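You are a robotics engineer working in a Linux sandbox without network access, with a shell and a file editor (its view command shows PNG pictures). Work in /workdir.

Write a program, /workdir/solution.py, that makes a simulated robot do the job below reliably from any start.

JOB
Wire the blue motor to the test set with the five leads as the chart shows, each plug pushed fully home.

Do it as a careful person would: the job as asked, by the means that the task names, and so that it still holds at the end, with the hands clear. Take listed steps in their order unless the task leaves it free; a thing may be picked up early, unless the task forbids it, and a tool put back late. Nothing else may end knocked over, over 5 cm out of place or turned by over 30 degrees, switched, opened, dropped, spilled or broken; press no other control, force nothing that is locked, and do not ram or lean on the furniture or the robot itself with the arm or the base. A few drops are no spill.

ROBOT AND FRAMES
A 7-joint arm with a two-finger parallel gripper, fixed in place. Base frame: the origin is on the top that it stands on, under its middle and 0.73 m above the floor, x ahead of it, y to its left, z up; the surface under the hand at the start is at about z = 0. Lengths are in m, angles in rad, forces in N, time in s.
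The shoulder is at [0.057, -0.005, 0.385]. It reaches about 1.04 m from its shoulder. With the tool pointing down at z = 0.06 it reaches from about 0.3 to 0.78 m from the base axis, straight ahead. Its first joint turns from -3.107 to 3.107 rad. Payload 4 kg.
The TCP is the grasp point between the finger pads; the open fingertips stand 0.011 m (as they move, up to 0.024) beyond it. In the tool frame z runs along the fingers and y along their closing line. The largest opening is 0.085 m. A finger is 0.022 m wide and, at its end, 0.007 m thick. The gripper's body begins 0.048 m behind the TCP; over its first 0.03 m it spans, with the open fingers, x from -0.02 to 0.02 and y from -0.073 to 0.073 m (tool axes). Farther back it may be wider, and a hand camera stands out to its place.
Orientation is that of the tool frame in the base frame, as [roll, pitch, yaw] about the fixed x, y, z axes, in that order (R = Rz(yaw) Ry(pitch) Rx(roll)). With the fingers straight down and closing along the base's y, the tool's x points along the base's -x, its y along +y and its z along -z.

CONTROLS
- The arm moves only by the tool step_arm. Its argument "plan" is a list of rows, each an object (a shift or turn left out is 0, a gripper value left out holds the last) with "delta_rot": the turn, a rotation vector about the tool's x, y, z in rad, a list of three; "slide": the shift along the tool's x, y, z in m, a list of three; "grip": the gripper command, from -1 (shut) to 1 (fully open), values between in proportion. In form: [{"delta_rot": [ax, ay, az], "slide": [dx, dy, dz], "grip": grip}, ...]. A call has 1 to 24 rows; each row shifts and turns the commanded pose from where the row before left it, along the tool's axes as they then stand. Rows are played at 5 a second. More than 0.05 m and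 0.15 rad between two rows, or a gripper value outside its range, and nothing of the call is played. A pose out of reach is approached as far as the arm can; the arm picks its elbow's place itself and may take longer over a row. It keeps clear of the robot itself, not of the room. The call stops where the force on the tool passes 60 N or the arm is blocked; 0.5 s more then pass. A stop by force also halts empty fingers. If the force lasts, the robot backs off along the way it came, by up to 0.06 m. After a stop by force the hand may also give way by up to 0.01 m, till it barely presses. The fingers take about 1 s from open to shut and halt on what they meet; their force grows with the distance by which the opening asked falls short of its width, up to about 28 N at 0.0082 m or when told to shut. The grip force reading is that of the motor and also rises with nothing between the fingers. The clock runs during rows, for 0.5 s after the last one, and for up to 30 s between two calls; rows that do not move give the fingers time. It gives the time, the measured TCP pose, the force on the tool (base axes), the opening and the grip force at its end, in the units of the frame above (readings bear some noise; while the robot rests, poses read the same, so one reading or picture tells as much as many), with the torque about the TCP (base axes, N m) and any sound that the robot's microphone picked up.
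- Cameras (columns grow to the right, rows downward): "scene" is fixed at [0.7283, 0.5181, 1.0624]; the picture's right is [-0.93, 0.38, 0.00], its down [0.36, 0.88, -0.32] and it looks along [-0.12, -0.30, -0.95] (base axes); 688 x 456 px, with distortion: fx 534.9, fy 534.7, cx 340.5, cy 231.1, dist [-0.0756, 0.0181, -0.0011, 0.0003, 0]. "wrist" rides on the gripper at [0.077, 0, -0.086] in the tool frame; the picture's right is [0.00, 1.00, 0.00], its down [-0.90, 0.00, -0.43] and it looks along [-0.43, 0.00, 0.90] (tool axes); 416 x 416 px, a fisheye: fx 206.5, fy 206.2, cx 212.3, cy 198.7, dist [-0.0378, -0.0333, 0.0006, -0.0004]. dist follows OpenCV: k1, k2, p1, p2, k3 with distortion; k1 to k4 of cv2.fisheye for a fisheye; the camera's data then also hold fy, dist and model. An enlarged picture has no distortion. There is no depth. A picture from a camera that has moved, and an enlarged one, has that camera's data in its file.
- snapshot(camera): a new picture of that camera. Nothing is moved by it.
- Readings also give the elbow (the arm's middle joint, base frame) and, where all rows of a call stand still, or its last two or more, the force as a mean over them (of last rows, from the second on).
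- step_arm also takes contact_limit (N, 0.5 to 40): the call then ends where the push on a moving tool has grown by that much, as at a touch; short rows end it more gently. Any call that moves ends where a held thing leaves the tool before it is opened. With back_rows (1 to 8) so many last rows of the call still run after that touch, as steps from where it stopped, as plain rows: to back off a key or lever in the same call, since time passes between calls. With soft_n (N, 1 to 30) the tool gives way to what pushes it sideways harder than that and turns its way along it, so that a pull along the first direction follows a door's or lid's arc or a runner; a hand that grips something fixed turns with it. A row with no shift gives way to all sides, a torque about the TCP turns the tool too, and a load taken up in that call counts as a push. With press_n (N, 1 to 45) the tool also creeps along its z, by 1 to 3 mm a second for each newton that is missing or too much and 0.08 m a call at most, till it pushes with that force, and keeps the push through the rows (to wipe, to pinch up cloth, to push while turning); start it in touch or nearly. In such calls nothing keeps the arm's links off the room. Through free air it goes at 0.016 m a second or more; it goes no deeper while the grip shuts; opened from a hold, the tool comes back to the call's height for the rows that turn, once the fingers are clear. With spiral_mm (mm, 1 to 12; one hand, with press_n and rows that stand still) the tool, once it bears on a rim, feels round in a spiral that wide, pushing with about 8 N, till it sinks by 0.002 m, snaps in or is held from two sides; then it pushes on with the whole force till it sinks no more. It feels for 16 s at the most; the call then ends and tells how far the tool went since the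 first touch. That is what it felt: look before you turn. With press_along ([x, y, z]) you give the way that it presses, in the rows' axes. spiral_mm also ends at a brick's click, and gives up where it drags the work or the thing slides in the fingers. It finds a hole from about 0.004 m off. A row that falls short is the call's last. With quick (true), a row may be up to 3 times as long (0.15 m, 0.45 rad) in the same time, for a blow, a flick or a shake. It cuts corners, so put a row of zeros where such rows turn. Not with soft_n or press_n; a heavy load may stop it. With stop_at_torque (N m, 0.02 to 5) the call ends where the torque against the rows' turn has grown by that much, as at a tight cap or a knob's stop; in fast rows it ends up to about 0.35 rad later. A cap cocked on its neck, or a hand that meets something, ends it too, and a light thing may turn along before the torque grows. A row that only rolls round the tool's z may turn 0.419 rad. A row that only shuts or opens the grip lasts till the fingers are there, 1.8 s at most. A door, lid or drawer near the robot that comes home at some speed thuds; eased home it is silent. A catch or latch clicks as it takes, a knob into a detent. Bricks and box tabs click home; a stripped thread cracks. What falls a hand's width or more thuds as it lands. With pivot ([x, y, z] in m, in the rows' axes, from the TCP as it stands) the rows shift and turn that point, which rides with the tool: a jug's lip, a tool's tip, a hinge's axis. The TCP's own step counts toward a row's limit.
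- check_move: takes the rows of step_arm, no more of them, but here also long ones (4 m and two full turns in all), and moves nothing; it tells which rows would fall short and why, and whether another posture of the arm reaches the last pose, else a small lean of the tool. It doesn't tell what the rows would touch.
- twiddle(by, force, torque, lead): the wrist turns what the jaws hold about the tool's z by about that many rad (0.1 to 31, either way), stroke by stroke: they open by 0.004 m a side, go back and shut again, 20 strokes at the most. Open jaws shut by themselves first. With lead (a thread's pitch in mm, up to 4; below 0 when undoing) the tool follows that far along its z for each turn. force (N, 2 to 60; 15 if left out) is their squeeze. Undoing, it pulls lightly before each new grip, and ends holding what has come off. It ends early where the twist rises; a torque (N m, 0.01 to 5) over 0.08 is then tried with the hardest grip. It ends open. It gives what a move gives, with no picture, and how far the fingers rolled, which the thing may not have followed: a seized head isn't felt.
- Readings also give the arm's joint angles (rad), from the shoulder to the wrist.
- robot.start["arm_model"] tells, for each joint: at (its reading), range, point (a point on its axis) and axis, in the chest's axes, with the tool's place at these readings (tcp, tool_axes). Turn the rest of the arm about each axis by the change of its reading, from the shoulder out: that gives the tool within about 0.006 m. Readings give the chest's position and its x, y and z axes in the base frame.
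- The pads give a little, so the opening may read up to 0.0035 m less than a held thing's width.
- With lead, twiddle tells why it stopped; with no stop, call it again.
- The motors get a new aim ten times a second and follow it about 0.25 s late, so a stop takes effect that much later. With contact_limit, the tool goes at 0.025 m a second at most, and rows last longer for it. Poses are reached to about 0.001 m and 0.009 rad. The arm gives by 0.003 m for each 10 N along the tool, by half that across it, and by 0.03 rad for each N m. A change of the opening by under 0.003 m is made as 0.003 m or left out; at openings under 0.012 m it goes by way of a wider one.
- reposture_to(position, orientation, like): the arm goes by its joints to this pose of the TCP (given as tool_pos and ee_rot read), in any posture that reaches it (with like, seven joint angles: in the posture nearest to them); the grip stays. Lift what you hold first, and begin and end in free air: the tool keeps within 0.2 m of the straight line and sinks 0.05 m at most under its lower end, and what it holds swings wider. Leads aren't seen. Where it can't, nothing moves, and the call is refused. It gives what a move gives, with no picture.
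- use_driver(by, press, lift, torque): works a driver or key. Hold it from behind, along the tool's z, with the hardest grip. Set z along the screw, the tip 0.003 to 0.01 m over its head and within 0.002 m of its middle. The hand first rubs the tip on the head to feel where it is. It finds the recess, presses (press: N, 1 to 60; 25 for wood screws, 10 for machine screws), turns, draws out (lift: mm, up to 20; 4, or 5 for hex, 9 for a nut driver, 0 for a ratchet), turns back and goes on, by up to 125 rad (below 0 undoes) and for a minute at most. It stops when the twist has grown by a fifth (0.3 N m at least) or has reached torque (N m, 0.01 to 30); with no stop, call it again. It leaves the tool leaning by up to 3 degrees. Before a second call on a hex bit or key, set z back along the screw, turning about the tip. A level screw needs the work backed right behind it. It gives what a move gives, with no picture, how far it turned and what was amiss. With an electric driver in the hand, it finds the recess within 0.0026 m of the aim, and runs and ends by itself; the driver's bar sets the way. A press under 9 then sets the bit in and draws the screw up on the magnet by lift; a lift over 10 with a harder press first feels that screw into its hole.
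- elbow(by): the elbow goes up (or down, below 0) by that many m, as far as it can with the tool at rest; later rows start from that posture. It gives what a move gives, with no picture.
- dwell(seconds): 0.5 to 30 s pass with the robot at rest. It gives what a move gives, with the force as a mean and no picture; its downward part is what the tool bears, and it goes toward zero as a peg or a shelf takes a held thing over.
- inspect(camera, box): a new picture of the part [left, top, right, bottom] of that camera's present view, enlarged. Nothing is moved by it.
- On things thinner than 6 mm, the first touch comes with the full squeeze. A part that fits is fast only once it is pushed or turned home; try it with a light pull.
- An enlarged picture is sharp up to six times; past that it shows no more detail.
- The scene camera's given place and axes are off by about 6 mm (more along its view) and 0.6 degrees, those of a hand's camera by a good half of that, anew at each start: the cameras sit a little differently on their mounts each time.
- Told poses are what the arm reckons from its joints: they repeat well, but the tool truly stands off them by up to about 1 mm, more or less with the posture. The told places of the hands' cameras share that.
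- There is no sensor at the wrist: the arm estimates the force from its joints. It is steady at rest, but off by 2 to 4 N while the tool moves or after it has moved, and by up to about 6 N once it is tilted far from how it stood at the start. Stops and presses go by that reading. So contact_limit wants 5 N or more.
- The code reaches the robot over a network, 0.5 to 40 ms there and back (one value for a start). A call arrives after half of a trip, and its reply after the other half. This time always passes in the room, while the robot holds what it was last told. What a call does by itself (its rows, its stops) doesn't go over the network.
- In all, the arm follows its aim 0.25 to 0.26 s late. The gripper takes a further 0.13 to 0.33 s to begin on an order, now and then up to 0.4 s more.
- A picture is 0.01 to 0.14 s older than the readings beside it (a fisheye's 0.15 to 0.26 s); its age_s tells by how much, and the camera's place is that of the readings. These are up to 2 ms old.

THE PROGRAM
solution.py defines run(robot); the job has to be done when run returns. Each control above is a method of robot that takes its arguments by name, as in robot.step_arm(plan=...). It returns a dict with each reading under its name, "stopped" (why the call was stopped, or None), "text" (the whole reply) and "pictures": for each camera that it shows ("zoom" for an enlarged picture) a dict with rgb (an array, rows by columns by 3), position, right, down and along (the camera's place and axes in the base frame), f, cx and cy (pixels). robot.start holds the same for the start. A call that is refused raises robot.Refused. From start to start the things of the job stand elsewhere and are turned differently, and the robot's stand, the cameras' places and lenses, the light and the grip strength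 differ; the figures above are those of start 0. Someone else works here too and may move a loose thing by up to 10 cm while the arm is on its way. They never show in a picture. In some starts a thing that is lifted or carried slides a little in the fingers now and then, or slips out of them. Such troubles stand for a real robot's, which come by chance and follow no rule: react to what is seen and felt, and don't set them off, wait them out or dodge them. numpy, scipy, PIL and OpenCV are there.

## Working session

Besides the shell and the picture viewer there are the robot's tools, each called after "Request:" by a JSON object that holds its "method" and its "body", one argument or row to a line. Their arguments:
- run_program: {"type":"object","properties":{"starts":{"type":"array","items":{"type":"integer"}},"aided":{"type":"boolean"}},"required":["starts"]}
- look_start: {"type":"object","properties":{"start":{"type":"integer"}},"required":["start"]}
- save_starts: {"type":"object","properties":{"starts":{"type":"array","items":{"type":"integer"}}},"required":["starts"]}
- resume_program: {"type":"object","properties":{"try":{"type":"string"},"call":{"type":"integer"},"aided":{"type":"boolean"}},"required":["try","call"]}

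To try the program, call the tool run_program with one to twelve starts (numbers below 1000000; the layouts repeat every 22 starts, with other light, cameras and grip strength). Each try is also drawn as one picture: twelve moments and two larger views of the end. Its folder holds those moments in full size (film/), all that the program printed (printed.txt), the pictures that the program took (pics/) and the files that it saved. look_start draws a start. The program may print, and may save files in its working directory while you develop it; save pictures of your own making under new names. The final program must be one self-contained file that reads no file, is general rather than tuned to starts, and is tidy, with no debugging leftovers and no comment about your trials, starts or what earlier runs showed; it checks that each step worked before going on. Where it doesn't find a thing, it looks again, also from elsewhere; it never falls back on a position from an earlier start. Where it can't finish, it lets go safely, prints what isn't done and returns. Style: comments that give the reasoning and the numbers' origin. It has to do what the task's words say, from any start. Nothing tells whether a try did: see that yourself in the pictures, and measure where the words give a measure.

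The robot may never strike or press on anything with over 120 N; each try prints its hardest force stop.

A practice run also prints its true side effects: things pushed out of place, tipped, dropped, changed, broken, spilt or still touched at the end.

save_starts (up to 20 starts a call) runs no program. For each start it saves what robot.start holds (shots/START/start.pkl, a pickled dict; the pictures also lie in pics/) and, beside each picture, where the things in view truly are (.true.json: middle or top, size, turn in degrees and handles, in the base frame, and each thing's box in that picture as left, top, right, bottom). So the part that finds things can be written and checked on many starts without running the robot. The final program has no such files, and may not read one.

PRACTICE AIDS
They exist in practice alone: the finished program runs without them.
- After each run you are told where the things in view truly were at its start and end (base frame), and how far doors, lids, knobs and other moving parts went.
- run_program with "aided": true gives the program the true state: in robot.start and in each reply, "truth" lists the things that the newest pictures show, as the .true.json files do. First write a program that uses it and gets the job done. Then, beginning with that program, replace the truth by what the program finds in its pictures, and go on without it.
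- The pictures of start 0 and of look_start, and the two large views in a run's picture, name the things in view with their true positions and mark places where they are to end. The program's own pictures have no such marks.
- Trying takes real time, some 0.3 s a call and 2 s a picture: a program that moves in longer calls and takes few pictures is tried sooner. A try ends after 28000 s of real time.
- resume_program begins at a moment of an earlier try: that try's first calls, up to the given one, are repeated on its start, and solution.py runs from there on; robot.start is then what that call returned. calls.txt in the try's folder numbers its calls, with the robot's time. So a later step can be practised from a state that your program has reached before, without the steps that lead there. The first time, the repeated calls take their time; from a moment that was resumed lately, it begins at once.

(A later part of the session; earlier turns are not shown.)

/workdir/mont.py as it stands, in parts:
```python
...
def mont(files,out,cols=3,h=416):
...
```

```bash
cd /workdir && cat rec.py exp.py dev.py build.sh mont.py; for s in 0 5 13 20; do echo == $s; ls runs/012_start$s runs/012_start$s/rec; cat runs/012_start$s/log.txt | tail -40; done
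```

```text
"""Development only: a robot proxy that records calls, pictures and truth."""
import pickle, time, numpy as np, cv2, traceback, sys, os
KNOWN=('time_s','tool_pos','ee_rot','contact_force','wrist_torque','finger_gap','gripper_force','joint angles','elbow','chest position','chest axes',"joints allow a turn about the tool's z of",'mean force')
def out(*a):
    with open('log.txt','a') as f: print(*a,file=f)
class Rec:
    def __init__(s,robot,n0=0):
        s._r=robot;s.start=robot.start;s.Refused=robot.Refused;s.n=n0;s.last=robot.start;s.t0=time.time()
        os.makedirs('rec',exist_ok=True)
        pickle.dump(robot.start,open('start.pkl','wb'))
        s.truth=robot.start.get('truth');s.job=None
    def __getattr__(s,name):
        f=getattr(s._r,name)
        def call(**k):
            s.n+=1
            who='/'.join(fr.name for fr in traceback.extract_stack()[:-1] if fr.filename.endswith('sol.py'))[-60:]
            try: r=f(**k)
            except s.Refused as e:
                out(s.n,name,'REFUSED',e,who);raise
            if r.get('truth'): s.truth=r['truth']
            if 'tool_pos' in r:
                s.last=r
                extra=[l[:80] for l in r['text'].split('\n') if l.split(':')[0] not in KNOWN]
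                out(s.n,name[:4],'t',r['time_s'],'p',r['tool_pos'],'F',r['contact_force'],'gap',r['finger_gap'],'q',np.round(r['joint angles'],1).tolist(),who.split('/',0)[0][-34:],extra or '')
            elif name=='check_move':
                if 'would fall short' in r['text']: out(s.n,'check',r['text'][:170],who[-30:])
            for cam,pic in r.get('pictures',{}).items():
                st={}
                if s.job is not None:
                    st=dict(mount=s.job.mount,motor=s.job.motor.pose,test_set=s.job.test_set.pose,wired=(dict(s.job.motor.wired),dict(s.job.test_set.wired)),bench=s.job.bench)
                pickle.dump(dict(pic=pic,last={a:b for a,b in s.last.items() if a not in('pictures','truth')},truth=r.get('truth'),who=who,state=st),open(f'rec/{s.n:04d}.pkl','wb'))
                out(s.n,'pic',cam,'f',pic['f'],who[-40:])
            return r
        return call
from sol import *
from rec import *
from dev import truth_plugs
def run(robot):
    rb=Rec(robot);c=Cell(rb);rb.job=c
    c.survey()
    pickle.dump([(p.data,d.name,r) for p,d,r in c.sightings],open('sight.pkl','wb'))
    out('mount',c.mount[:3,3]*1000,np.degrees(rotvec(c.mount[:3,:3])),len(c.sightings))
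    for d in c.devices: out(d.name,d.pose[:3,3],np.degrees(rotvec(d.pose[:3,:3])))
    yaw=bearing(c.bench[:3,0])
    for u,side in ((-0.45,np.pi),(0.16,0)):
        tgt=apply(c.bench,(u,0.17,0))
        c.look_down(tgt,0.38,yaw+side)
        c.snapshot();c.enlarge(plane_grid(flat_frame(*tgt,yaw),0.19,0.17,0.01).reshape(-1,3))
    out('real',time.time()-rb.t0)
import numpy as np, os, sys, time, pickle, cv2
from scipy.spatial.transform import Rotation as Rot
from ortho import project
np.set_printoptions(precision=4,suppress=True,linewidth=160)
def rv2m(v): return Rot.from_rotvec(v).as_matrix()
def m2rv(M): return Rot.from_matrix(M).as_rotvec()
def pose(r): return np.array(r['tool_pos'],float), Rot.from_euler('xyz', r['ee_rot']).as_matrix()
def ori(psi,beta):
    # camera side at azimuth psi, tool z tilted by beta toward it
    return rv2m([0,0,psi])@np.diag([1.,-1,-1])@rv2m([0,beta,0])
rad=np.radians
class Kin:
    def __init__(s,st):
        m=st['arm_model'];c=np.array(st['chest position'])
        s.q0=np.array(m['at']);s.lim=np.array(m['range']);s.pt=np.array(m['point'])+c
        s.ax=np.array(m['axis']);s.ax/=np.linalg.norm(s.ax,axis=1)[:,None]
        s.p0=np.array(m['tcp'])+c;s.R0=Rot.from_matrix(np.array(m['tool_axes']).T).as_matrix()
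    def fk(s,q):
        R=np.eye(3);t=np.zeros(3);P=[];A=[]
        for i in range(7):
            P.append(R@s.pt[i]+t);A.append(R@s.ax[i])
            Ri=cv2.Rodrigues(s.ax[i]*(q[i]-s.q0[i]))[0]
            t=t+R@(s.pt[i]-Ri@s.pt[i]);R=R@Ri
        return R@s.p0+t,R@s.R0,np.array(P),np.array(A)
    def ik(s,p,R,q,it=60):
        q=np.array(q,float)
        for k in range(it):
            pc,Rc,P,A=s.fk(q)
            e=np.r_[p-pc,0.3*cv2.Rodrigues(R@Rc.T)[0].ravel()]
            if np.linalg.norm(e)<2e-4: return q,True
            J=np.vstack([np.cross(A,pc-P).T,0.3*A.T])
            dq=J.T@np.linalg.solve(J@J.T+1e-4*np.eye(6),e)
            dq*=min(1,0.4/np.abs(dq).max())
            q=np.clip(q+dq,s.lim[:,0]+.02,s.lim[:,1]-.02)
        return q,False
def out(*a):
    with open('log.txt','a') as f: print(*a,file=f)
class Dev:
    def __init__(s,robot):
        s.rb=robot;s.r=robot.start;s.pics=[]
        s.kin=Kin(robot.start) if 'arm_model' in robot.start else None
    @property
    def p(s): return pose(s.r)[0]
    @property
    def R(s): return pose(s.r)[1]
    def log(s,tag=''):
        r=s.r;out(tag,'t',r['time_s'],'p',r['tool_pos'],'F',r['contact_force'],'gap',r['finger_gap'],r['gripper_force'],'q',r['joint angles'],
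          [l[:70] for l in r['text'].split('\n') if l.split(':')[0] not in('time_s','tool_pos','ee_rot','contact_force','wrist_torque','finger_gap','gripper_force','joint angles','elbow','chest position','chest axes',"joints allow a turn about the tool's z of")])
    def rows(s,way,v=0.03,w=0.12,pivot=None):
        p0,R0=pose(s.r);rows=[]
        for p,R in way:
            p=np.array(p,float);rv=m2rv(R0.T@R)
            n=int(max(1,np.ceil(np.linalg.norm(p-p0)/v),np.ceil(np.linalg.norm(rv)/w)));Rc=R0
            for i in range(n):
                rows.append({'slide':[float(x) for x in Rc.T@((p-p0)/n)],'delta_rot':[float(x) for x in rv/n]});Rc=Rc@rv2m(rv/n)
            p0,R0=p,R
        return rows
    def path(s,way,grip=None,v=0.03,w=0.12,tag='go',**k):
        rows=s.rows(way,v,w)
        if grip is not None: rows[0]['grip']=grip
        for i in range(0,len(rows),24):
            s.r=s.rb.step_arm(plan=rows[i:i+24],**k)
            if s.r['stopped']: break
        s.log(tag)
    def go(s,p,R=None,**k): s.path([(p,s.R if R is None else R)],**k)
    def grip(s,gap):
        s.r=s.rb.step_arm(plan=[{'grip':float(np.clip(2*gap/0.085-1,-1,1))}]);s.log('grip')
    def dwell(s,t=0.5): s.r=s.rb.dwell(seconds=t)
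    def repost(s,p,R,like=None):
        k={} if like is None else {'like':[float(x) for x in like]}
        s.r=s.rb.reposture_to(position=[float(x) for x in p],orientation=[float(x) for x in Rot.from_matrix(R).as_euler('xyz')],**k);s.log('repost')
    def keep(s,pic,tag):
        pic=dict(pic);pic['tag']=tag;pic['tp'],pic['tR']=pose(s.r);s.pics.append(pic)
        cv2.imwrite(f'p{len(s.pics):02d}_{tag}.png',pic['rgb'][...,::-1]);pickle.dump(s.pics,open('pics.pkl','wb'));return pic
    def snap(s,cam='wrist',tag='s'):
        z=s.rb.snapshot(camera=cam);s.truth=z.get('truth');return s.keep(z['pictures'][cam],tag)
    def insp(s,cam,box,tag='z'):
        z=s.rb.inspect(camera=cam,box=[int(round(b)) for b in box]);return s.keep(z['pictures']['zoom'],tag)
    def scene_at(s,P,half=0.15,tag='sc'):
        if not hasattr(s,'sc'): s.sc=s.rb.start['pictures'].get('scene') or s.rb.snapshot(camera='scene')['pictures']['scene']
        u,v=project(s.sc,np.array(P));h=half*s.sc['f']/np.linalg.norm(s.sc['position']-P);h=min(h,227)
        w=h*1.5;u=np.clip(u,w,688-w);v=np.clip(v,h,456-h)
        return s.insp('scene',[u-w,v-h,u+w,v+h],tag)
def truth_plugs(truth,col):
    L=[t for t in truth if t['name']==col+' test lead'][0];out=[]
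    ends=np.array(L['corners'])
    for t in truth:
        if t['name']==col+' plug':
            c=np.array(t['centre']);e=ends[np.argmin(np.linalg.norm(ends-c,axis=1))];a=c-e;a[2]=0
            out.append((c,a/np.linalg.norm(a)))
    return sorted(out,key=lambda x:np.hypot(*x[0][:2]))
def best_q(d,poses,n=40,seed=0):
    best=None;rng=np.random.default_rng(seed)
    for k in range(n):
        q0=[np.arctan2(poses[0][0][1],poses[0][0][0])+rng.uniform(-.5,.5),0.8,rng.uniform(-.7,.7),1.5,rng.uniform(-3,3),rng.uniform(-2,2),rng.uniform(-3,3)]
        q,ok=d.kin.ik(*poses[0],q0);q1=q;s=9
        for p,R in poses:
            if not ok: break
            q,ok=d.kin.ik(p,R,q);s=min(s,d.kin.fk(q)[2][3][2]+0.2*min(0.5,np.min(np.minimum(q-d.kin.lim[:,0],d.kin.lim[:,1]-q))))
        if ok and (best is None or s>best[0]): best=(s,q1)
    return None if best is None else best[1]
def grab(d,g,R,G,gap=0.024,up=0.2):
    p=g-R@G
    pre=p+[0,0,up]
    q=best_q(d,[(pre,R),(p,R)]);d.repost(pre,R,q)
    d.go(p+[0,0,0.03],R,grip=2*gap/0.085-1)
    d.go(p,R,v=0.01,contact_limit=10);d.grip(0)
    return p
#!/bin/bash
cd /workdir; cat src/[a-z]_*.py > sol.py
import sys,cv2,numpy as np
def mont(files,out,cols=3,h=416):
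    ims=[]
    for f in files:
        im=cv2.imread(f) if isinstance(f,str) else f
        im=cv2.resize(im,(int(im.shape[1]*h/im.shape[0]),h),interpolation=cv2.INTER_AREA if im.shape[0]>h else cv2.INTER_CUBIC)
        if isinstance(f,str): cv2.putText(im,f.split('/')[-1][:-4],(4,14),0,0.45,(0,0,255),1)
        ims.append(im)
    rows=[np.hstack(ims[i:i+cols]) for i in range(0,len(ims),cols)]
    W=max(r.shape[1] for r in rows)
    cv2.imwrite(out,np.vstack([np.pad(r,((0,0),(0,W-r.shape[1]),(0,0))) for r in rows]))
if __name__=='__main__':
    mont(sys.argv[3:],'/workdir/v/m.png',int(sys.argv[1]),int(sys.argv[2]))
== 0
runs/012_start0:
calls.txt
film
film.png
log.txt
pics
printed.txt
rec
sight.pkl
solution.py
start.pkl

runs/012_start0/rec:
0005.pkl
0011.pkl
0017.pkl
0023.pkl
0029.pkl
0035.pkl
0041.pkl
0047.pkl
0048.pkl
0054.pkl
0055.pkl
14 step t 22.0 p [0.6537, 0.1616, 0.2757] F [-1.6, -0.8, 0.9] gap 0.0851 q [0.5, 0.9, 0.2, 0.9, 0.2, 1.4, -1.8] travel/move/attempt/<genexpr>/play 
15 step t 23.3 p [0.6536, 0.1615, 0.1729] F [-2.2, -0.1, -1.4] gap 0.0851 q [0.5, 1.0, 0.2, 1.0, 0.2, 1.2, -1.9] /go_to/move/attempt/<genexpr>/play 
16 dwel t 24.3 p [0.6536, 0.1615, 0.1729] F [-2.2, -0.1, -1.3] gap 0.0851 q [0.5, 1.0, 0.2, 1.0, 0.2, 1.2, -1.9] survey/go_to/rest 
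17 pic zoom f 355.7 survey/read_rings/enlarge
18 step t 26.4 p [0.6539, 0.1622, 0.2749] F [-0.7, -0.3, -0.9] gap 0.0851 q [0.5, 0.9, 0.2, 0.9, 0.2, 1.4, -1.8] /go_to/rise/attempt/<genexpr>/play 
20 step t 28.7 p [0.376, 0.0253, 0.2764] F [-0.2, -1.8, -1.0] gap 0.0851 q [-0.3, 0.2, 0.0, 2.2, -0.6, 0.8, -1.1] travel/move/attempt/<genexpr>/play 
21 step t 29.4 p [0.3767, 0.0256, 0.2521] F [-0.5, -0.7, -0.9] gap 0.0851 q [-0.3, 0.3, 0.0, 2.2, -0.7, 0.8, -1.0] /go_to/move/attempt/<genexpr>/play 
22 dwel t 30.5 p [0.3761, 0.0246, 0.2522] F [0.3, 1.3, 0.0] gap 0.0851 q [-0.3, 0.3, 0.0, 2.2, -0.7, 0.8, -1.0] survey/go_to/rest 
23 pic zoom f 582.9 survey/read_rings/enlarge
24 step t 31.3 p [0.3758, 0.0241, 0.2761] F [-1.1, 0.1, -0.5] gap 0.0851 q [-0.3, 0.2, 0.1, 2.2, -0.6, 0.8, -1.1] /go_to/rise/attempt/<genexpr>/play 
26 step t 34.1 p [0.3427, 0.1021, 0.277] F [-2.0, 0.3, -1.3] gap 0.0851 q [0.5, 0.2, -0.2, 2.2, 0.5, 0.8, -1.9] travel/move/attempt/<genexpr>/play 
27 step t 34.9 p [0.3442, 0.1013, 0.2404] F [-1.8, 0.7, -2.3] gap 0.0851 q [0.5, 0.3, -0.2, 2.3, 0.6, 0.7, -2.1] /go_to/move/attempt/<genexpr>/play 
28 dwel t 35.9 p [0.3441, 0.1012, 0.2405] F [-1.8, 0.6, -1.6] gap 0.0851 q [0.5, 0.3, -0.2, 2.3, 0.6, 0.7, -2.1] survey/go_to/rest 
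29 pic zoom f 625.8 survey/read_rings/enlarge
30 step t 36.7 p [0.3434, 0.1007, 0.2768] F [-0.9, -1.2, -0.2] gap 0.0851 q [0.5, 0.2, -0.2, 2.2, 0.5, 0.8, -1.9] /go_to/rise/attempt/<genexpr>/play 
32 step t 41.9 p [0.3672, 0.0032, 0.2759] F [1.5, 0.1, -0.9] gap 0.0851 q [-0.3, 0.2, 0.1, 2.2, -0.5, 0.8, 2.0] travel/move/attempt/<genexpr>/play 
33 step t 42.7 p [0.367, 0.0034, 0.2405] F [-2.4, -1.5, -0.9] gap 0.0851 q [-0.3, 0.3, 0.0, 2.3, -0.6, 0.7, 2.1] /go_to/move/attempt/<genexpr>/play 
34 dwel t 43.7 p [0.3669, 0.0034, 0.241] F [-2.6, -1.4, 0.0] gap 0.0851 q [-0.3, 0.3, 0.0, 2.3, -0.6, 0.7, 2.1] survey/go_to/rest 
35 pic zoom f 661.1 survey/read_rings/enlarge
36 step t 44.5 p [0.3665, 0.0033, 0.2769] F [-0.3, 0.1, -0.9] gap 0.0851 q [-0.3, 0.2, 0.1, 2.2, -0.5, 0.8, 2.0] /go_to/rise/attempt/<genexpr>/play 
37 repo t 52.4 p [0.4071, 0.1457, 0.2758] F [-1.7, 0.5, -2.3] gap 0.0851 q [0.6, 0.7, -0.2, 1.5, -2.7, -1.6, 0.4] survey/go_to/travel/reposture 
39 step t 53.4 p [0.4086, 0.1448, 0.2136] F [-1.5, 1.6, 0.1] gap 0.0851 q [0.6, 0.8, -0.2, 1.5, -2.7, -1.4, 0.3] /go_to/move/attempt/<genexpr>/play 
40 dwel t 54.4 p [0.4084, 0.1449, 0.214] F [-1.8, 1.3, -0.4] gap 0.0851 q [0.6, 0.8, -0.2, 1.6, -2.7, -1.4, 0.3] survey/go_to/rest 
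41 pic zoom f 658.3 survey/read_rings/enlarge
mount [-0.0992 -0.1489  0.6965] [0.0196 0.3763 0.1396] 7
motor [0.3839 0.0619 0.138 ] [  0.0145   0.051  -16.5109]
test set [0.6662 0.0668 0.071 ] [-2.2518 -0.0265  8.3698]
42 step t 56.0 p [0.4084, 0.1454, 0.2761] F [-3.6, 2.5, -1.3] gap 0.0851 q [0.6, 0.7, -0.2, 1.5, -2.7, -1.6, 0.4] /go_to/rise/attempt/<genexpr>/play 
43 repo t 62.4 p [0.2869, 0.2505, 0.2815] F [-1.2, 0.0, -1.5] gap 0.0851 q [-0.1, 0.8, -1.4, 1.9, -2.5, -1.2, -1.5] look_down/go_to/travel/reposture 
45 step t 63.1 p [0.2869, 0.2506, 0.2815] F [-1.2, 0.0, -1.5] gap 0.0851 q [-0.1, 0.8, -1.4, 1.9, -2.5, -1.2, -1.5] /go_to/move/attempt/<genexpr>/play 
46 dwel t 64.2 p [0.2869, 0.2506, 0.2815] F [-1.1, 0.0, -1.5] gap 0.0851 q [-0.1, 0.8, -1.4, 1.9, -2.5, -1.2, -1.5] look_down/go_to/rest 
47 pic wrist f 206.5 snapshot
48 pic zoom f 381.0 enlarge
50 step t 70.1 p [0.7558, 0.2286, 0.2807] F [0.2, 1.2, -0.3] gap 0.0851 q [0.2, 1.3, -1.5, 0.5, -1.7, -1.7, 2.3] travel/move/attempt/<genexpr>/play 
51 step t 70.9 p [0.7745, 0.228, 0.2807] F [-1.9, -0.7, -0.7] gap 0.0851 q [0.2, 1.3, -1.4, 0.3, -1.7, -1.7, 2.6] travel/move/attempt/<genexpr>/play 
52 step t 71.7 p [0.7764, 0.227, 0.2814] F [-0.1, 0.7, -1.7] gap 0.0851 q [0.2, 1.3, -1.4, 0.3, -1.7, -1.7, 2.6] /go_to/move/attempt/<genexpr>/play 
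53 dwel t 72.7 p [0.7764, 0.227, 0.2814] F [0.0, 0.5, -1.7] gap 0.0851 q [0.2, 1.3, -1.4, 0.3, -1.7, -1.7, 2.6] look_down/go_to/rest 
54 pic wrist f 206.5 snapshot
55 pic zoom f 381.0 enlarge
real 58.19929647445679
== 5
runs/012_start5:
calls.txt
film
film.png
log.txt
pics
printed.txt
rec
sight.pkl
solution.py
start.pkl

runs/012_start5/rec:
0005.pkl
0010.pkl
0015.pkl
0021.pkl
0027.pkl
0033.pkl
0041.pkl
0047.pkl
0053.pkl
0059.pkl
0060.pkl
0065.pkl
0066.pkl
25 step t 34.5 p [0.6144, -0.1878, 0.1741] F [-2.5, -0.8, -1.7] gap 0.0851 q [-0.0, 1.1, 0.4, 1.0, -0.1, 1.4, -2.2] /go_to/move/attempt/<genexpr>/play 
26 dwel t 35.5 p [0.6143, -0.1879, 0.1742] F [-2.8, -1.2, -2.1] gap 0.0851 q [-0.0, 1.1, 0.4, 1.0, -0.1, 1.4, -2.2] survey/go_to/rest 
27 pic zoom f 353.3 survey/read_rings/enlarge
28 step t 37.5 p [0.6152, -0.1873, 0.2756] F [-0.5, -1.6, 0.0] gap 0.0851 q [-0.0, 1.0, 0.4, 0.8, -0.1, 1.6, -2.1] /go_to/rise/attempt/<genexpr>/play 
29 repo t 43.1 p [0.3229, -0.0769, 0.2767] F [3.0, -3.9, -0.4] gap 0.0851 q [-1.6, 0.3, -0.9, 2.3, -0.4, 0.7, -1.3] survey/go_to/travel/reposture 
31 step t 44.0 p [0.3218, -0.0746, 0.2525] F [2.2, -4.7, 0.5] gap 0.0851 q [-1.5, 0.3, -0.9, 2.3, -0.3, 0.6, -1.3] /go_to/move/attempt/<genexpr>/play 
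32 dwel t 45.0 p [0.3219, -0.0748, 0.2526] F [2.3, -4.7, 0.5] gap 0.0851 q [-1.5, 0.3, -0.9, 2.3, -0.3, 0.6, -1.3] survey/go_to/rest 
33 pic zoom f 580.1 survey/read_rings/enlarge
34 step t 45.9 p [0.3225, -0.0754, 0.2753] F [1.6, -5.2, 0.4] gap 0.0851 q [-1.6, 0.3, -0.9, 2.3, -0.4, 0.7, -1.3] /go_to/rise/attempt/<genexpr>/play 
35 reposture_to REFUSED it found no way there; nothing moved survey/go_to/travel/reposture
36 reposture_to REFUSED it found no way there; nothing moved survey/go_to/travel/reposture
37 repo t 50.1 p [0.3202, 0.0052, 0.276] F [0.5, -2.1, 0.6] gap 0.0851 q [-0.5, 0.2, -1.1, 2.3, 0.7, 0.9, -2.2] survey/go_to/travel/reposture 
39 step t 50.9 p [0.3211, 0.0051, 0.2434] F [0.3, -2.3, 0.8] gap 0.0851 q [-0.3, 0.3, -0.9, 2.4, 0.8, 0.8, -2.4] /go_to/move/attempt/<genexpr>/play 
40 dwel t 51.9 p [0.3211, 0.0051, 0.2425] F [1.0, -2.8, 0.6] gap 0.0851 q [-0.3, 0.3, -0.9, 2.4, 0.8, 0.8, -2.4] survey/go_to/rest 
41 pic zoom f 632.8 survey/read_rings/enlarge
42 step t 52.8 p [0.3207, 0.005, 0.2764] F [0.0, -3.2, -0.3] gap 0.0851 q [-0.5, 0.2, -1.1, 2.3, 0.7, 0.9, -2.2] /go_to/rise/attempt/<genexpr>/play 
43 repo t 65.1 p [0.3056, -0.0972, 0.2765] F [2.4, -4.6, -2.3] gap 0.0851 q [-1.6, 0.2, -1.0, 2.3, -0.2, 0.8, 1.8] survey/go_to/travel/reposture 
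45 step t 65.9 p [0.3062, -0.0965, 0.2392] F [0.4, -4.1, -1.4] gap 0.0851 q [-1.5, 0.4, -0.9, 2.3, -0.1, 0.6, 1.7] /go_to/move/attempt/<genexpr>/play 
46 dwel t 66.9 p [0.3062, -0.0966, 0.2395] F [0.6, -4.2, -1.3] gap 0.0851 q [-1.5, 0.4, -0.9, 2.3, -0.1, 0.6, 1.7] survey/go_to/rest 
47 pic zoom f 661.1 survey/read_rings/enlarge
48 step t 67.8 p [0.3059, -0.0968, 0.2756] F [3.0, -3.6, 0.4] gap 0.0851 q [-1.6, 0.2, -1.0, 2.3, -0.2, 0.8, 1.8] /go_to/rise/attempt/<genexpr>/play 
49 repo t 76.4 p [0.3943, 0.0184, 0.2751] F [-1.6, 0.0, -1.1] gap 0.0851 q [0.1, 0.7, -0.4, 1.6, -2.6, -1.6, 0.2] survey/go_to/travel/reposture 
51 step t 77.4 p [0.3953, 0.0169, 0.2134] F [-0.8, -0.5, -1.1] gap 0.0851 q [0.1, 0.8, -0.4, 1.7, -2.6, -1.4, 0.1] /go_to/move/attempt/<genexpr>/play 
52 dwel t 78.5 p [0.3949, 0.0167, 0.2135] F [-0.7, -0.4, -0.8] gap 0.0851 q [0.1, 0.8, -0.4, 1.7, -2.6, -1.4, 0.1] survey/go_to/rest 
53 pic zoom f 665.3 survey/read_rings/enlarge
mount [ 0.3725 -3.0803 -1.1968] [ 0.1403 -0.1472 -0.1377] 7
motor [ 0.3449 -0.0494  0.138 ] [  0.074   -0.0048 -36.3049]
test set [ 0.5369 -0.2503  0.07  ] [ -0.2553   0.2086 -51.699 ]
54 step t 80.2 p [0.395, 0.0165, 0.2761] F [-3.3, -1.5, -0.9] gap 0.0851 q [0.1, 0.7, -0.4, 1.6, -2.6, -1.6, 0.2] /go_to/rise/attempt/<genexpr>/play 
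55 repo t 86.9 p [0.383, 0.145, 0.2814] F [0.3, -1.9, -2.6] gap 0.0851 q [-0.6, 0.7, -1.4, 1.9, -2.6, -1.1, -1.8] look_down/go_to/travel/reposture 
57 step t 87.7 p [0.3821, 0.1462, 0.2814] F [0.6, -3.1, -2.5] gap 0.0851 q [-0.6, 0.7, -1.3, 1.9, -2.6, -1.1, -1.8] /go_to/move/attempt/<genexpr>/play 
58 dwel t 88.7 p [0.3821, 0.1462, 0.2815] F [0.4, -3.2, -2.4] gap 0.0851 q [-0.6, 0.7, -1.3, 1.9, -2.6, -1.1, -1.8] look_down/go_to/rest 
59 pic wrist f 206.5 snapshot
60 pic zoom f 381.0 enlarge
61 repo t 101.7 p [0.7312, -0.1985, 0.281] F [-0.4, -1.8, -0.2] gap 0.0851 q [-0.4, 1.0, -0.6, 0.8, -2.5, -1.3, 2.4] look_down/go_to/travel/reposture 
63 step t 102.5 p [0.7311, -0.1983, 0.2822] F [-0.7, -1.7, -0.4] gap 0.0851 q [-0.4, 1.0, -0.6, 0.8, -2.5, -1.3, 2.4] /go_to/move/attempt/<genexpr>/play 
64 dwel t 103.6 p [0.7312, -0.1983, 0.2822] F [-0.6, -1.8, -0.5] gap 0.0851 q [-0.4, 1.0, -0.6, 0.8, -2.5, -1.3, 2.4] look_down/go_to/rest 
65 pic wrist f 206.5 snapshot
66 pic zoom f 383.9 enlarge
real 81.54366517066956
== 13
runs/012_start13:
calls.txt
film
film.png
log.txt
pics
printed.txt
rec
sight.pkl
solution.py
start.pkl

runs/012_start13/rec:
0005.pkl
0010.pkl
0016.pkl
0022.pkl
0028.pkl
0034.pkl
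0040.pkl
0046.pkl
0052.pkl
0053.pkl
0059.pkl
0060.pkl
19 step t 25.0 p [0.6116, 0.2383, 0.2764] F [-0.7, 0.4, -0.6] gap 0.0851 q [0.8, 1.0, 0.8, 0.8, -0.4, 1.6, -1.8] travel/move/attempt/<genexpr>/play 
20 step t 26.1 p [0.6126, 0.2384, 0.1724] F [0.3, 1.0, 0.9] gap 0.0851 q [0.8, 1.1, 0.8, 1.0, -0.4, 1.4, -1.8] /go_to/move/attempt/<genexpr>/play 
21 dwel t 27.1 p [0.6124, 0.2381, 0.1722] F [0.4, 0.2, -0.4] gap 0.0851 q [0.8, 1.1, 0.8, 1.0, -0.4, 1.4, -1.8] survey/go_to/rest 
22 pic zoom f 350.9 survey/read_rings/enlarge
23 step t 28.5 p [0.6126, 0.2371, 0.2771] F [-1.4, 0.9, -0.3] gap 0.0851 q [0.8, 1.0, 0.8, 0.8, -0.4, 1.6, -1.8] /go_to/rise/attempt/<genexpr>/play 
24 repo t 34.0 p [0.3216, 0.1262, 0.2761] F [0.4, 1.5, -0.5] gap 0.0851 q [-0.9, 0.3, -1.0, 2.3, -0.3, 0.7, -1.4] survey/go_to/travel/reposture 
26 step t 34.7 p [0.322, 0.1263, 0.2523] F [0.6, 0.9, 0.0] gap 0.0851 q [-0.8, 0.4, -0.9, 2.3, -0.2, 0.6, -1.5] /go_to/move/attempt/<genexpr>/play 
27 dwel t 35.8 p [0.3219, 0.1261, 0.2523] F [1.1, 0.8, -1.2] gap 0.0851 q [-0.8, 0.4, -0.9, 2.3, -0.2, 0.6, -1.5] survey/go_to/rest 
28 pic zoom f 576.9 survey/read_rings/enlarge
29 step t 36.5 p [0.3225, 0.1259, 0.2766] F [1.2, 1.5, -0.9] gap 0.0851 q [-0.9, 0.3, -1.0, 2.3, -0.3, 0.7, -1.5] /go_to/rise/attempt/<genexpr>/play 
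31 step t 39.2 p [0.2725, 0.1829, 0.2764] F [-0.3, 0.7, -0.7] gap 0.0851 q [0.3, 0.2, -1.0, 2.3, 0.7, 0.9, -2.2] travel/move/attempt/<genexpr>/play 
32 step t 39.9 p [0.2723, 0.1809, 0.2367] F [0.4, 1.9, -1.4] gap 0.0851 q [0.5, 0.3, -0.8, 2.3, 0.8, 0.8, -2.4] /go_to/move/attempt/<genexpr>/play 
33 dwel t 40.9 p [0.2723, 0.1816, 0.2366] F [0.2, 2.2, -0.6] gap 0.0851 q [0.5, 0.3, -0.8, 2.3, 0.8, 0.8, -2.4] survey/go_to/rest 
34 pic zoom f 632.8 survey/read_rings/enlarge
35 step t 41.8 p [0.2726, 0.181, 0.2762] F [0.4, 1.8, -2.1] gap 0.0851 q [0.3, 0.2, -0.9, 2.3, 0.7, 0.9, -2.2] /go_to/rise/attempt/<genexpr>/play 
36 repo t 53.8 p [0.3275, 0.0902, 0.276] F [0.6, 1.1, -0.2] gap 0.0851 q [-0.8, 0.3, -0.9, 2.2, -0.2, 0.7, 1.7] survey/go_to/travel/reposture 
38 step t 54.7 p [0.3281, 0.0905, 0.2355] F [0.6, 1.1, -0.1] gap 0.0851 q [-0.7, 0.4, -0.8, 2.3, -0.2, 0.6, 1.7] /go_to/move/attempt/<genexpr>/play 
39 dwel t 55.7 p [0.3277, 0.0906, 0.236] F [-0.6, 1.2, -1.6] gap 0.0851 q [-0.7, 0.4, -0.8, 2.3, -0.2, 0.6, 1.7] survey/go_to/rest 
40 pic zoom f 660.4 survey/read_rings/enlarge
41 step t 56.7 p [0.3275, 0.0905, 0.2767] F [0.0, 0.3, -0.6] gap 0.0851 q [-0.8, 0.2, -0.9, 2.2, -0.2, 0.7, 1.7] /go_to/rise/attempt/<genexpr>/play 
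42 repo t 65.5 p [0.3242, 0.2442, 0.2755] F [1.6, 1.3, -1.1] gap 0.0851 q [0.8, 0.7, -0.4, 1.5, -2.6, -1.6, 0.2] survey/go_to/travel/reposture 
44 step t 66.5 p [0.3245, 0.2436, 0.2096] F [0.2, 1.2, 0.1] gap 0.0851 q [0.8, 0.8, -0.4, 1.6, -2.6, -1.5, 0.1] /go_to/move/attempt/<genexpr>/play 
45 dwel t 67.5 p [0.3245, 0.2436, 0.2095] F [-0.3, 0.6, 0.0] gap 0.0851 q [0.8, 0.8, -0.4, 1.6, -2.6, -1.5, 0.1] survey/go_to/rest 
46 pic zoom f 665.3 survey/read_rings/enlarge
mount [-0.5625  1.4137 -3.9011] [-0.0516 -0.1114 -0.035 ] 7
motor [0.3257 0.1551 0.1378] [0.0503 0.0123 1.4175]
test set [0.6125 0.1395 0.0727] [ 1.2255 -0.2151 -0.6107]
47 step t 68.9 p [0.3254, 0.2428, 0.2756] F [0.8, 1.0, -1.1] gap 0.0851 q [0.8, 0.7, -0.4, 1.5, -2.6, -1.6, 0.2] /go_to/rise/attempt/<genexpr>/play 
48 repo t 75.3 p [0.2287, 0.3191, 0.2817] F [-0.1, 0.3, -1.3] gap 0.0851 q [0.1, 0.8, -1.3, 1.9, -2.5, -1.2, -1.7] look_down/go_to/travel/reposture 
50 step t 76.1 p [0.2292, 0.3197, 0.2814] F [0.2, 1.2, -0.6] gap 0.0851 q [0.1, 0.8, -1.3, 1.9, -2.5, -1.2, -1.7] /go_to/move/attempt/<genexpr>/play 
51 dwel t 77.1 p [0.2292, 0.3198, 0.2814] F [0.2, 1.2, -0.6] gap 0.0851 q [0.1, 0.8, -1.3, 1.9, -2.5, -1.2, -1.7] look_down/go_to/rest 
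52 pic wrist f 206.5 snapshot
53 pic zoom f 386.5 enlarge
55 step t 82.9 p [0.6986, 0.3085, 0.2807] F [0.2, 0.2, -0.9] gap 0.0851 q [0.2, 1.3, -1.5, 0.7, -1.7, -1.7, 2.1] travel/move/attempt/<genexpr>/play 
56 step t 83.6 p [0.7175, 0.3075, 0.2803] F [1.0, 1.1, -0.8] gap 0.0851 q [0.3, 1.3, -1.5, 0.5, -1.7, -1.7, 2.3] travel/move/attempt/<genexpr>/play 
57 step t 84.3 p [0.7186, 0.3098, 0.2814] F [-0.4, 1.6, 0.5] gap 0.0851 q [0.3, 1.3, -1.5, 0.5, -1.7, -1.6, 2.3] /go_to/move/attempt/<genexpr>/play 
58 dwel t 85.3 p [0.7187, 0.3093, 0.2814] F [-0.6, 2.0, 0.2] gap 0.0851 q [0.2, 1.3, -1.5, 0.5, -1.7, -1.6, 2.3] look_down/go_to/rest 
59 pic wrist f 206.5 snapshot
60 pic zoom f 386.5 enlarge
real 65.16797065734863
== 20
runs/012_start20:
calls.txt
film
film.png
log.txt
pics
printed.txt
rec
sight.pkl
solution.py
start.pkl

runs/012_start20/rec:
0005.pkl
0011.pkl
0017.pkl
0023.pkl
0029.pkl
0035.pkl
0041.pkl
0047.pkl
0048.pkl
0053.pkl
0054.pkl
12 step t 19.2 p [0.6016, 0.2353, 0.2773] F [-0.1, -0.4, -1.5] gap 0.0851 q [0.3, 0.7, 0.1, 1.3, -0.6, 1.2, -1.4] /go_to/rise/attempt/<genexpr>/play 
14 step t 22.0 p [0.5952, 0.3269, 0.2756] F [-0.5, -0.2, 1.3] gap 0.0851 q [0.8, 1.1, 0.4, 0.6, -0.1, 1.7, -2.0] travel/move/attempt/<genexpr>/play 
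15 step t 23.1 p [0.5946, 0.3264, 0.1716] F [-1.4, 0.3, 1.3] gap 0.0851 q [0.8, 1.1, 0.4, 0.8, -0.1, 1.4, -2.1] /go_to/move/attempt/<genexpr>/play 
16 dwel t 24.1 p [0.5947, 0.326, 0.1707] F [-1.3, -0.3, 0.4] gap 0.0851 q [0.8, 1.1, 0.4, 0.8, -0.1, 1.4, -2.1] survey/go_to/rest 
17 pic zoom f 353.3 survey/read_rings/enlarge
18 step t 26.1 p [0.5938, 0.3275, 0.2755] F [-0.5, 0.8, 1.0] gap 0.0851 q [0.8, 1.1, 0.4, 0.6, -0.1, 1.7, -2.0] /go_to/rise/attempt/<genexpr>/play 
20 step t 28.7 p [0.3343, 0.1834, 0.2776] F [0.0, -0.8, -0.3] gap 0.0851 q [0.3, 0.1, 0.1, 2.3, -0.7, 0.7, -1.3] travel/move/attempt/<genexpr>/play 
21 step t 30.2 p [0.3339, 0.1844, 0.2524] F [-1.2, -1.0, 0.8] gap 0.0851 q [0.3, 0.2, 0.1, 2.3, -0.8, 0.6, -1.2] /go_to/move/attempt/<genexpr>/play 
22 dwel t 31.2 p [0.3342, 0.1843, 0.2526] F [-1.2, -0.7, 0.6] gap 0.0851 q [0.3, 0.2, 0.1, 2.3, -0.8, 0.6, -1.2] survey/go_to/rest 
23 pic zoom f 575.3 survey/read_rings/enlarge
24 step t 32.2 p [0.3341, 0.1844, 0.2762] F [0.5, -0.8, -1.7] gap 0.0851 q [0.3, 0.2, 0.1, 2.3, -0.7, 0.7, -1.3] /go_to/rise/attempt/<genexpr>/play 
26 step t 36.4 p [0.275, 0.2283, 0.2757] F [0.6, -0.8, 1.4] gap 0.0851 q [1.0, 0.1, -0.2, 2.3, 0.6, 0.7, -1.7] travel/move/attempt/<genexpr>/play 
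27 step t 37.3 p [0.2762, 0.2286, 0.2395] F [0.4, -0.7, 1.4] gap 0.0851 q [1.0, 0.2, -0.1, 2.3, 0.7, 0.6, -1.9] /go_to/move/attempt/<genexpr>/play 
28 dwel t 38.3 p [0.2761, 0.2283, 0.2395] F [0.5, -1.2, 1.0] gap 0.0851 q [1.0, 0.2, -0.1, 2.3, 0.7, 0.6, -1.9] survey/go_to/rest 
29 pic zoom f 672.6 survey/read_rings/enlarge
30 step t 39.1 p [0.2759, 0.2281, 0.2764] F [0.9, -1.0, -0.3] gap 0.0851 q [1.0, 0.1, -0.2, 2.3, 0.6, 0.7, -1.7] /go_to/rise/attempt/<genexpr>/play 
31 repo t 46.5 p [0.3239, 0.1589, 0.2762] F [-0.8, -0.5, -0.2] gap 0.0851 q [-0.4, 0.2, -0.7, 2.3, 2.8, -0.6, -1.7] survey/go_to/travel/reposture 
33 step t 47.2 p [0.3231, 0.1591, 0.2373] F [-0.3, 0.4, 0.7] gap 0.0851 q [-0.4, 0.3, -0.7, 2.4, 2.8, -0.4, -1.7] /go_to/move/attempt/<genexpr>/play 
34 dwel t 48.2 p [0.3231, 0.1591, 0.2371] F [-0.6, 0.4, 0.5] gap 0.0851 q [-0.4, 0.3, -0.7, 2.4, 2.8, -0.4, -1.7] survey/go_to/rest 
35 pic zoom f 666.8 survey/read_rings/enlarge
36 step t 49.0 p [0.3234, 0.1592, 0.2763] F [0.3, -1.1, -0.8] gap 0.0851 q [-0.4, 0.2, -0.7, 2.3, 2.8, -0.6, -1.7] /go_to/rise/attempt/<genexpr>/play 
37 repo t 58.2 p [0.3457, 0.3052, 0.2757] F [-1.1, -1.1, 1.3] gap 0.0851 q [1.2, 0.9, 0.3, 1.2, 0.1, 1.7, -2.6] survey/go_to/travel/reposture 
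39 step t 59.2 p [0.3446, 0.3055, 0.2098] F [-1.7, -1.6, 1.7] gap 0.0851 q [1.2, 1.0, 0.3, 1.3, 0.1, 1.6, -2.6] /go_to/move/attempt/<genexpr>/play 
40 dwel t 60.2 p [0.3451, 0.3054, 0.2098] F [-1.8, -1.9, 1.9] gap 0.0851 q [1.2, 1.0, 0.3, 1.3, 0.1, 1.6, -2.6] survey/go_to/rest 
41 pic zoom f 659.0 survey/read_rings/enlarge
mount [ 1.3847  0.0631 -2.918 ] [ 0.3708 -0.25    0.1312] 7
motor [0.334  0.2209 0.1378] [-0.0819  0.0221 -8.2023]
test set [0.6041 0.2279 0.0698] [-0.6926  0.0544  5.5172]
42 step t 61.7 p [0.3458, 0.3058, 0.2766] F [-1.0, -1.3, -0.6] gap 0.0851 q [1.2, 0.9, 0.4, 1.2, 0.1, 1.7, -2.6] /go_to/rise/attempt/<genexpr>/play 
43 repo t 76.3 p [0.216, 0.3944, 0.2813] F [-1.9, -0.2, -1.0] gap 0.0851 q [1.1, 0.5, 0.0, 1.7, -0.2, 1.1, 2.2] look_down/go_to/travel/reposture 
45 step t 77.0 p [0.216, 0.3943, 0.2812] F [-2.0, -0.2, -0.9] gap 0.0851 q [1.1, 0.5, 0.0, 1.7, -0.2, 1.1, 2.2] /go_to/move/attempt/<genexpr>/play 
46 dwel t 78.1 p [0.216, 0.3943, 0.2813] F [-2.0, -0.2, -1.0] gap 0.0851 q [1.1, 0.5, 0.0, 1.7, -0.2, 1.1, 2.2] look_down/go_to/rest 
47 pic wrist f 206.5 snapshot
48 pic zoom f 383.9 enlarge
50 step t 82.8 p [0.723, 0.3511, 0.2808] F [-1.4, -1.8, -0.9] gap 0.0851 q [0.5, 1.1, 0.6, 0.4, -0.6, 1.5, 0.4] travel/move/attempt/<genexpr>/play 
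51 step t 83.5 p [0.7228, 0.353, 0.2822] F [-0.7, -0.4, 0.0] gap 0.0851 q [0.5, 1.1, 0.6, 0.4, -0.6, 1.5, 0.4] /go_to/move/attempt/<genexpr>/play 
52 dwel t 84.6 p [0.7229, 0.353, 0.2821] F [-0.8, -0.4, 0.2] gap 0.0851 q [0.5, 1.1, 0.6, 0.4, -0.6, 1.5, 0.4] look_down/go_to/rest 
53 pic wrist f 206.5 snapshot
54 pic zoom f 248.5 enlarge
real 65.47251081466675
```

```bash
cd /workdir && cat > show.py <<'EOF'
import sys,pickle,cv2,numpy as np
from mont import mont
ims=[]
for f in sys.argv[3:]:
    d=pickle.load(open(f,'rb'));im=np.ascontiguousarray(d['pic']['rgb'][...,::-1])
    cv2.putText(im,f.split('/')[-3][4:]+'/'+f[-8:-4],(4,14),0,0.5,(0,0,255),1);ims.append(im)
mont(ims,'v/m.png',int(sys.argv[1]),int(sys.argv[2]))
EOF
python3 -c "
import pickle
d=pickle.load(open('runs/012_start0/rec/0048.pkl','rb'));print(d['pic']['rgb'].shape,{k:v for k,v in d['pic'].items() if k!='rgb'})
for t in d['truth']: print(t)
"
python3 show.py 4 480 runs/012_start0/rec/00{47,48,54,55}.pkl runs/012_start5/rec/00{59,60,65,66}.pkl  runs/012_start13/rec/00{52,53,59,60}.pkl runs/012_start20/rec/00{47,48,53,54}.pkl
```

```text
(416, 416, 3) {'position': array([0.2272, 0.2531, 0.3799]), 'right': array([4.58e-02, 9.99e-01, 6.00e-04]), 'down': array([ 0.9653, -0.0445,  0.2575]), 'along': array([ 0.2573, -0.0112, -0.9663]), 'f': 381.0, 'cx': 211.5, 'cy': 307.3, 'age_s': 0.165}
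{'name': 'red test lead', 'centre': [0.563, 0.268, 0.002], 'corners': [[0.282, 0.256, 0.006], [0.844, 0.278, 0.006], [0.844, 0.278, 0.006], [0.282, 0.256, 0.006]], 'top_z': 0.006}
{'name': 'red plug', 'centre': [0.873, 0.281, 0.006], 'size': [0.013, 0.013, 0.055], 'yaw': 30.0, 'tilt': 90, 'foot_top_z': [0.0, 0.013]}
{'name': 'red plug', 'centre': [0.254, 0.255, 0.006], 'size': [0.013, 0.013, 0.055], 'yaw': 52.0, 'tilt': 90, 'foot_top_z': [0.0, 0.013]}
{'name': 'black test lead', 'centre': [0.631, 0.202, 0.003], 'corners': [[0.911, 0.191, 0.006], [0.911, 0.191, 0.006], [0.354, 0.226, 0.006], [0.354, 0.226, 0.006]], 'top_z': 0.006}
{'name': 'black plug', 'centre': [0.939, 0.188, 0.006], 'size': [0.013, 0.013, 0.055], 'yaw': 84.0, 'tilt': 90, 'foot_top_z': [0.0, 0.013]}
{'name': 'black plug', 'centre': [0.326, 0.225, 0.006], 'size': [0.013, 0.013, 0.055], 'yaw': -75.0, 'tilt': 90, 'foot_top_z': [0.0, 0.013]}
{'name': 'yellow test lead', 'centre': [0.492, 0.32, 0.002], 'corners': [[0.211, 0.324, 0.006], [0.773, 0.316, 0.006], [0.773, 0.316, 0.006], [0.211, 0.324, 0.006]], 'top_z': 0.006}
{'name': 'yellow plug', 'centre': [0.801, 0.315, 0.006], 'size': [0.013, 0.013, 0.055], 'yaw': 62.0, 'tilt': 90, 'foot_top_z': [0.0, 0.013]}
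{'name': 'yellow plug', 'centre': [0.182, 0.325, 0.006], 'size': [0.013, 0.013, 0.055], 'yaw': 51.0, 'tilt': 90, 'foot_top_z': [0.0, 0.013]}
{'name': 'blue test lead', 'centre': [0.461, 0.215, 0.002], 'corners': [[0.183, 0.203, 0.006], [0.737, 0.227, 0.007], [0.737, 0.227, 0.007], [0.183, 0.203, 0.006]], 'top_z': 0.007}
{'name': 'blue plug', 'centre': [0.765, 0.227, 0.006], 'size': [0.013, 0.013, 0.055], 'yaw': 109.0, 'tilt': 90, 'foot_top_z': [0.0, 0.013]}
{'name': 'blue plug', 'centre': [0.155, 0.202, 0.006], 'size': [0.013, 0.013, 0.055], 'yaw': 93.0, 'tilt': 90, 'foot_top_z': [0.0, 0.013]}
{'name': 'green test lead', 'centre': [0.488, 0.289, 0.002], 'corners': [[0.208, 0.294, 0.006], [0.768, 0.294, 0.006], [0.768, 0.294, 0.006], [0.208, 0.294, 0.006]], 'top_z': 0.006}
{'name': 'green plug', 'centre': [0.796, 0.298, 0.006], 'size': [0.013, 0.013, 0.055], 'yaw': 91.0, 'tilt': 90, 'foot_top_z': [0.0, 0.013]}
{'name': 'green plug', 'centre': [0.179, 0.295, 0.006], 'size': [0.013, 0.013, 0.055], 'yaw': 80.0, 'tilt': 90, 'foot_top_z': [0.0, 0.013]}
{'name': 'blue motor', 'centre': [0.384, 0.061, 0.069], 'size': [0.224, 0.122, 0.138], 'yaw': 164.0, 'tilt': 0, 'foot_top_z': [0.0, 0.138]}
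```

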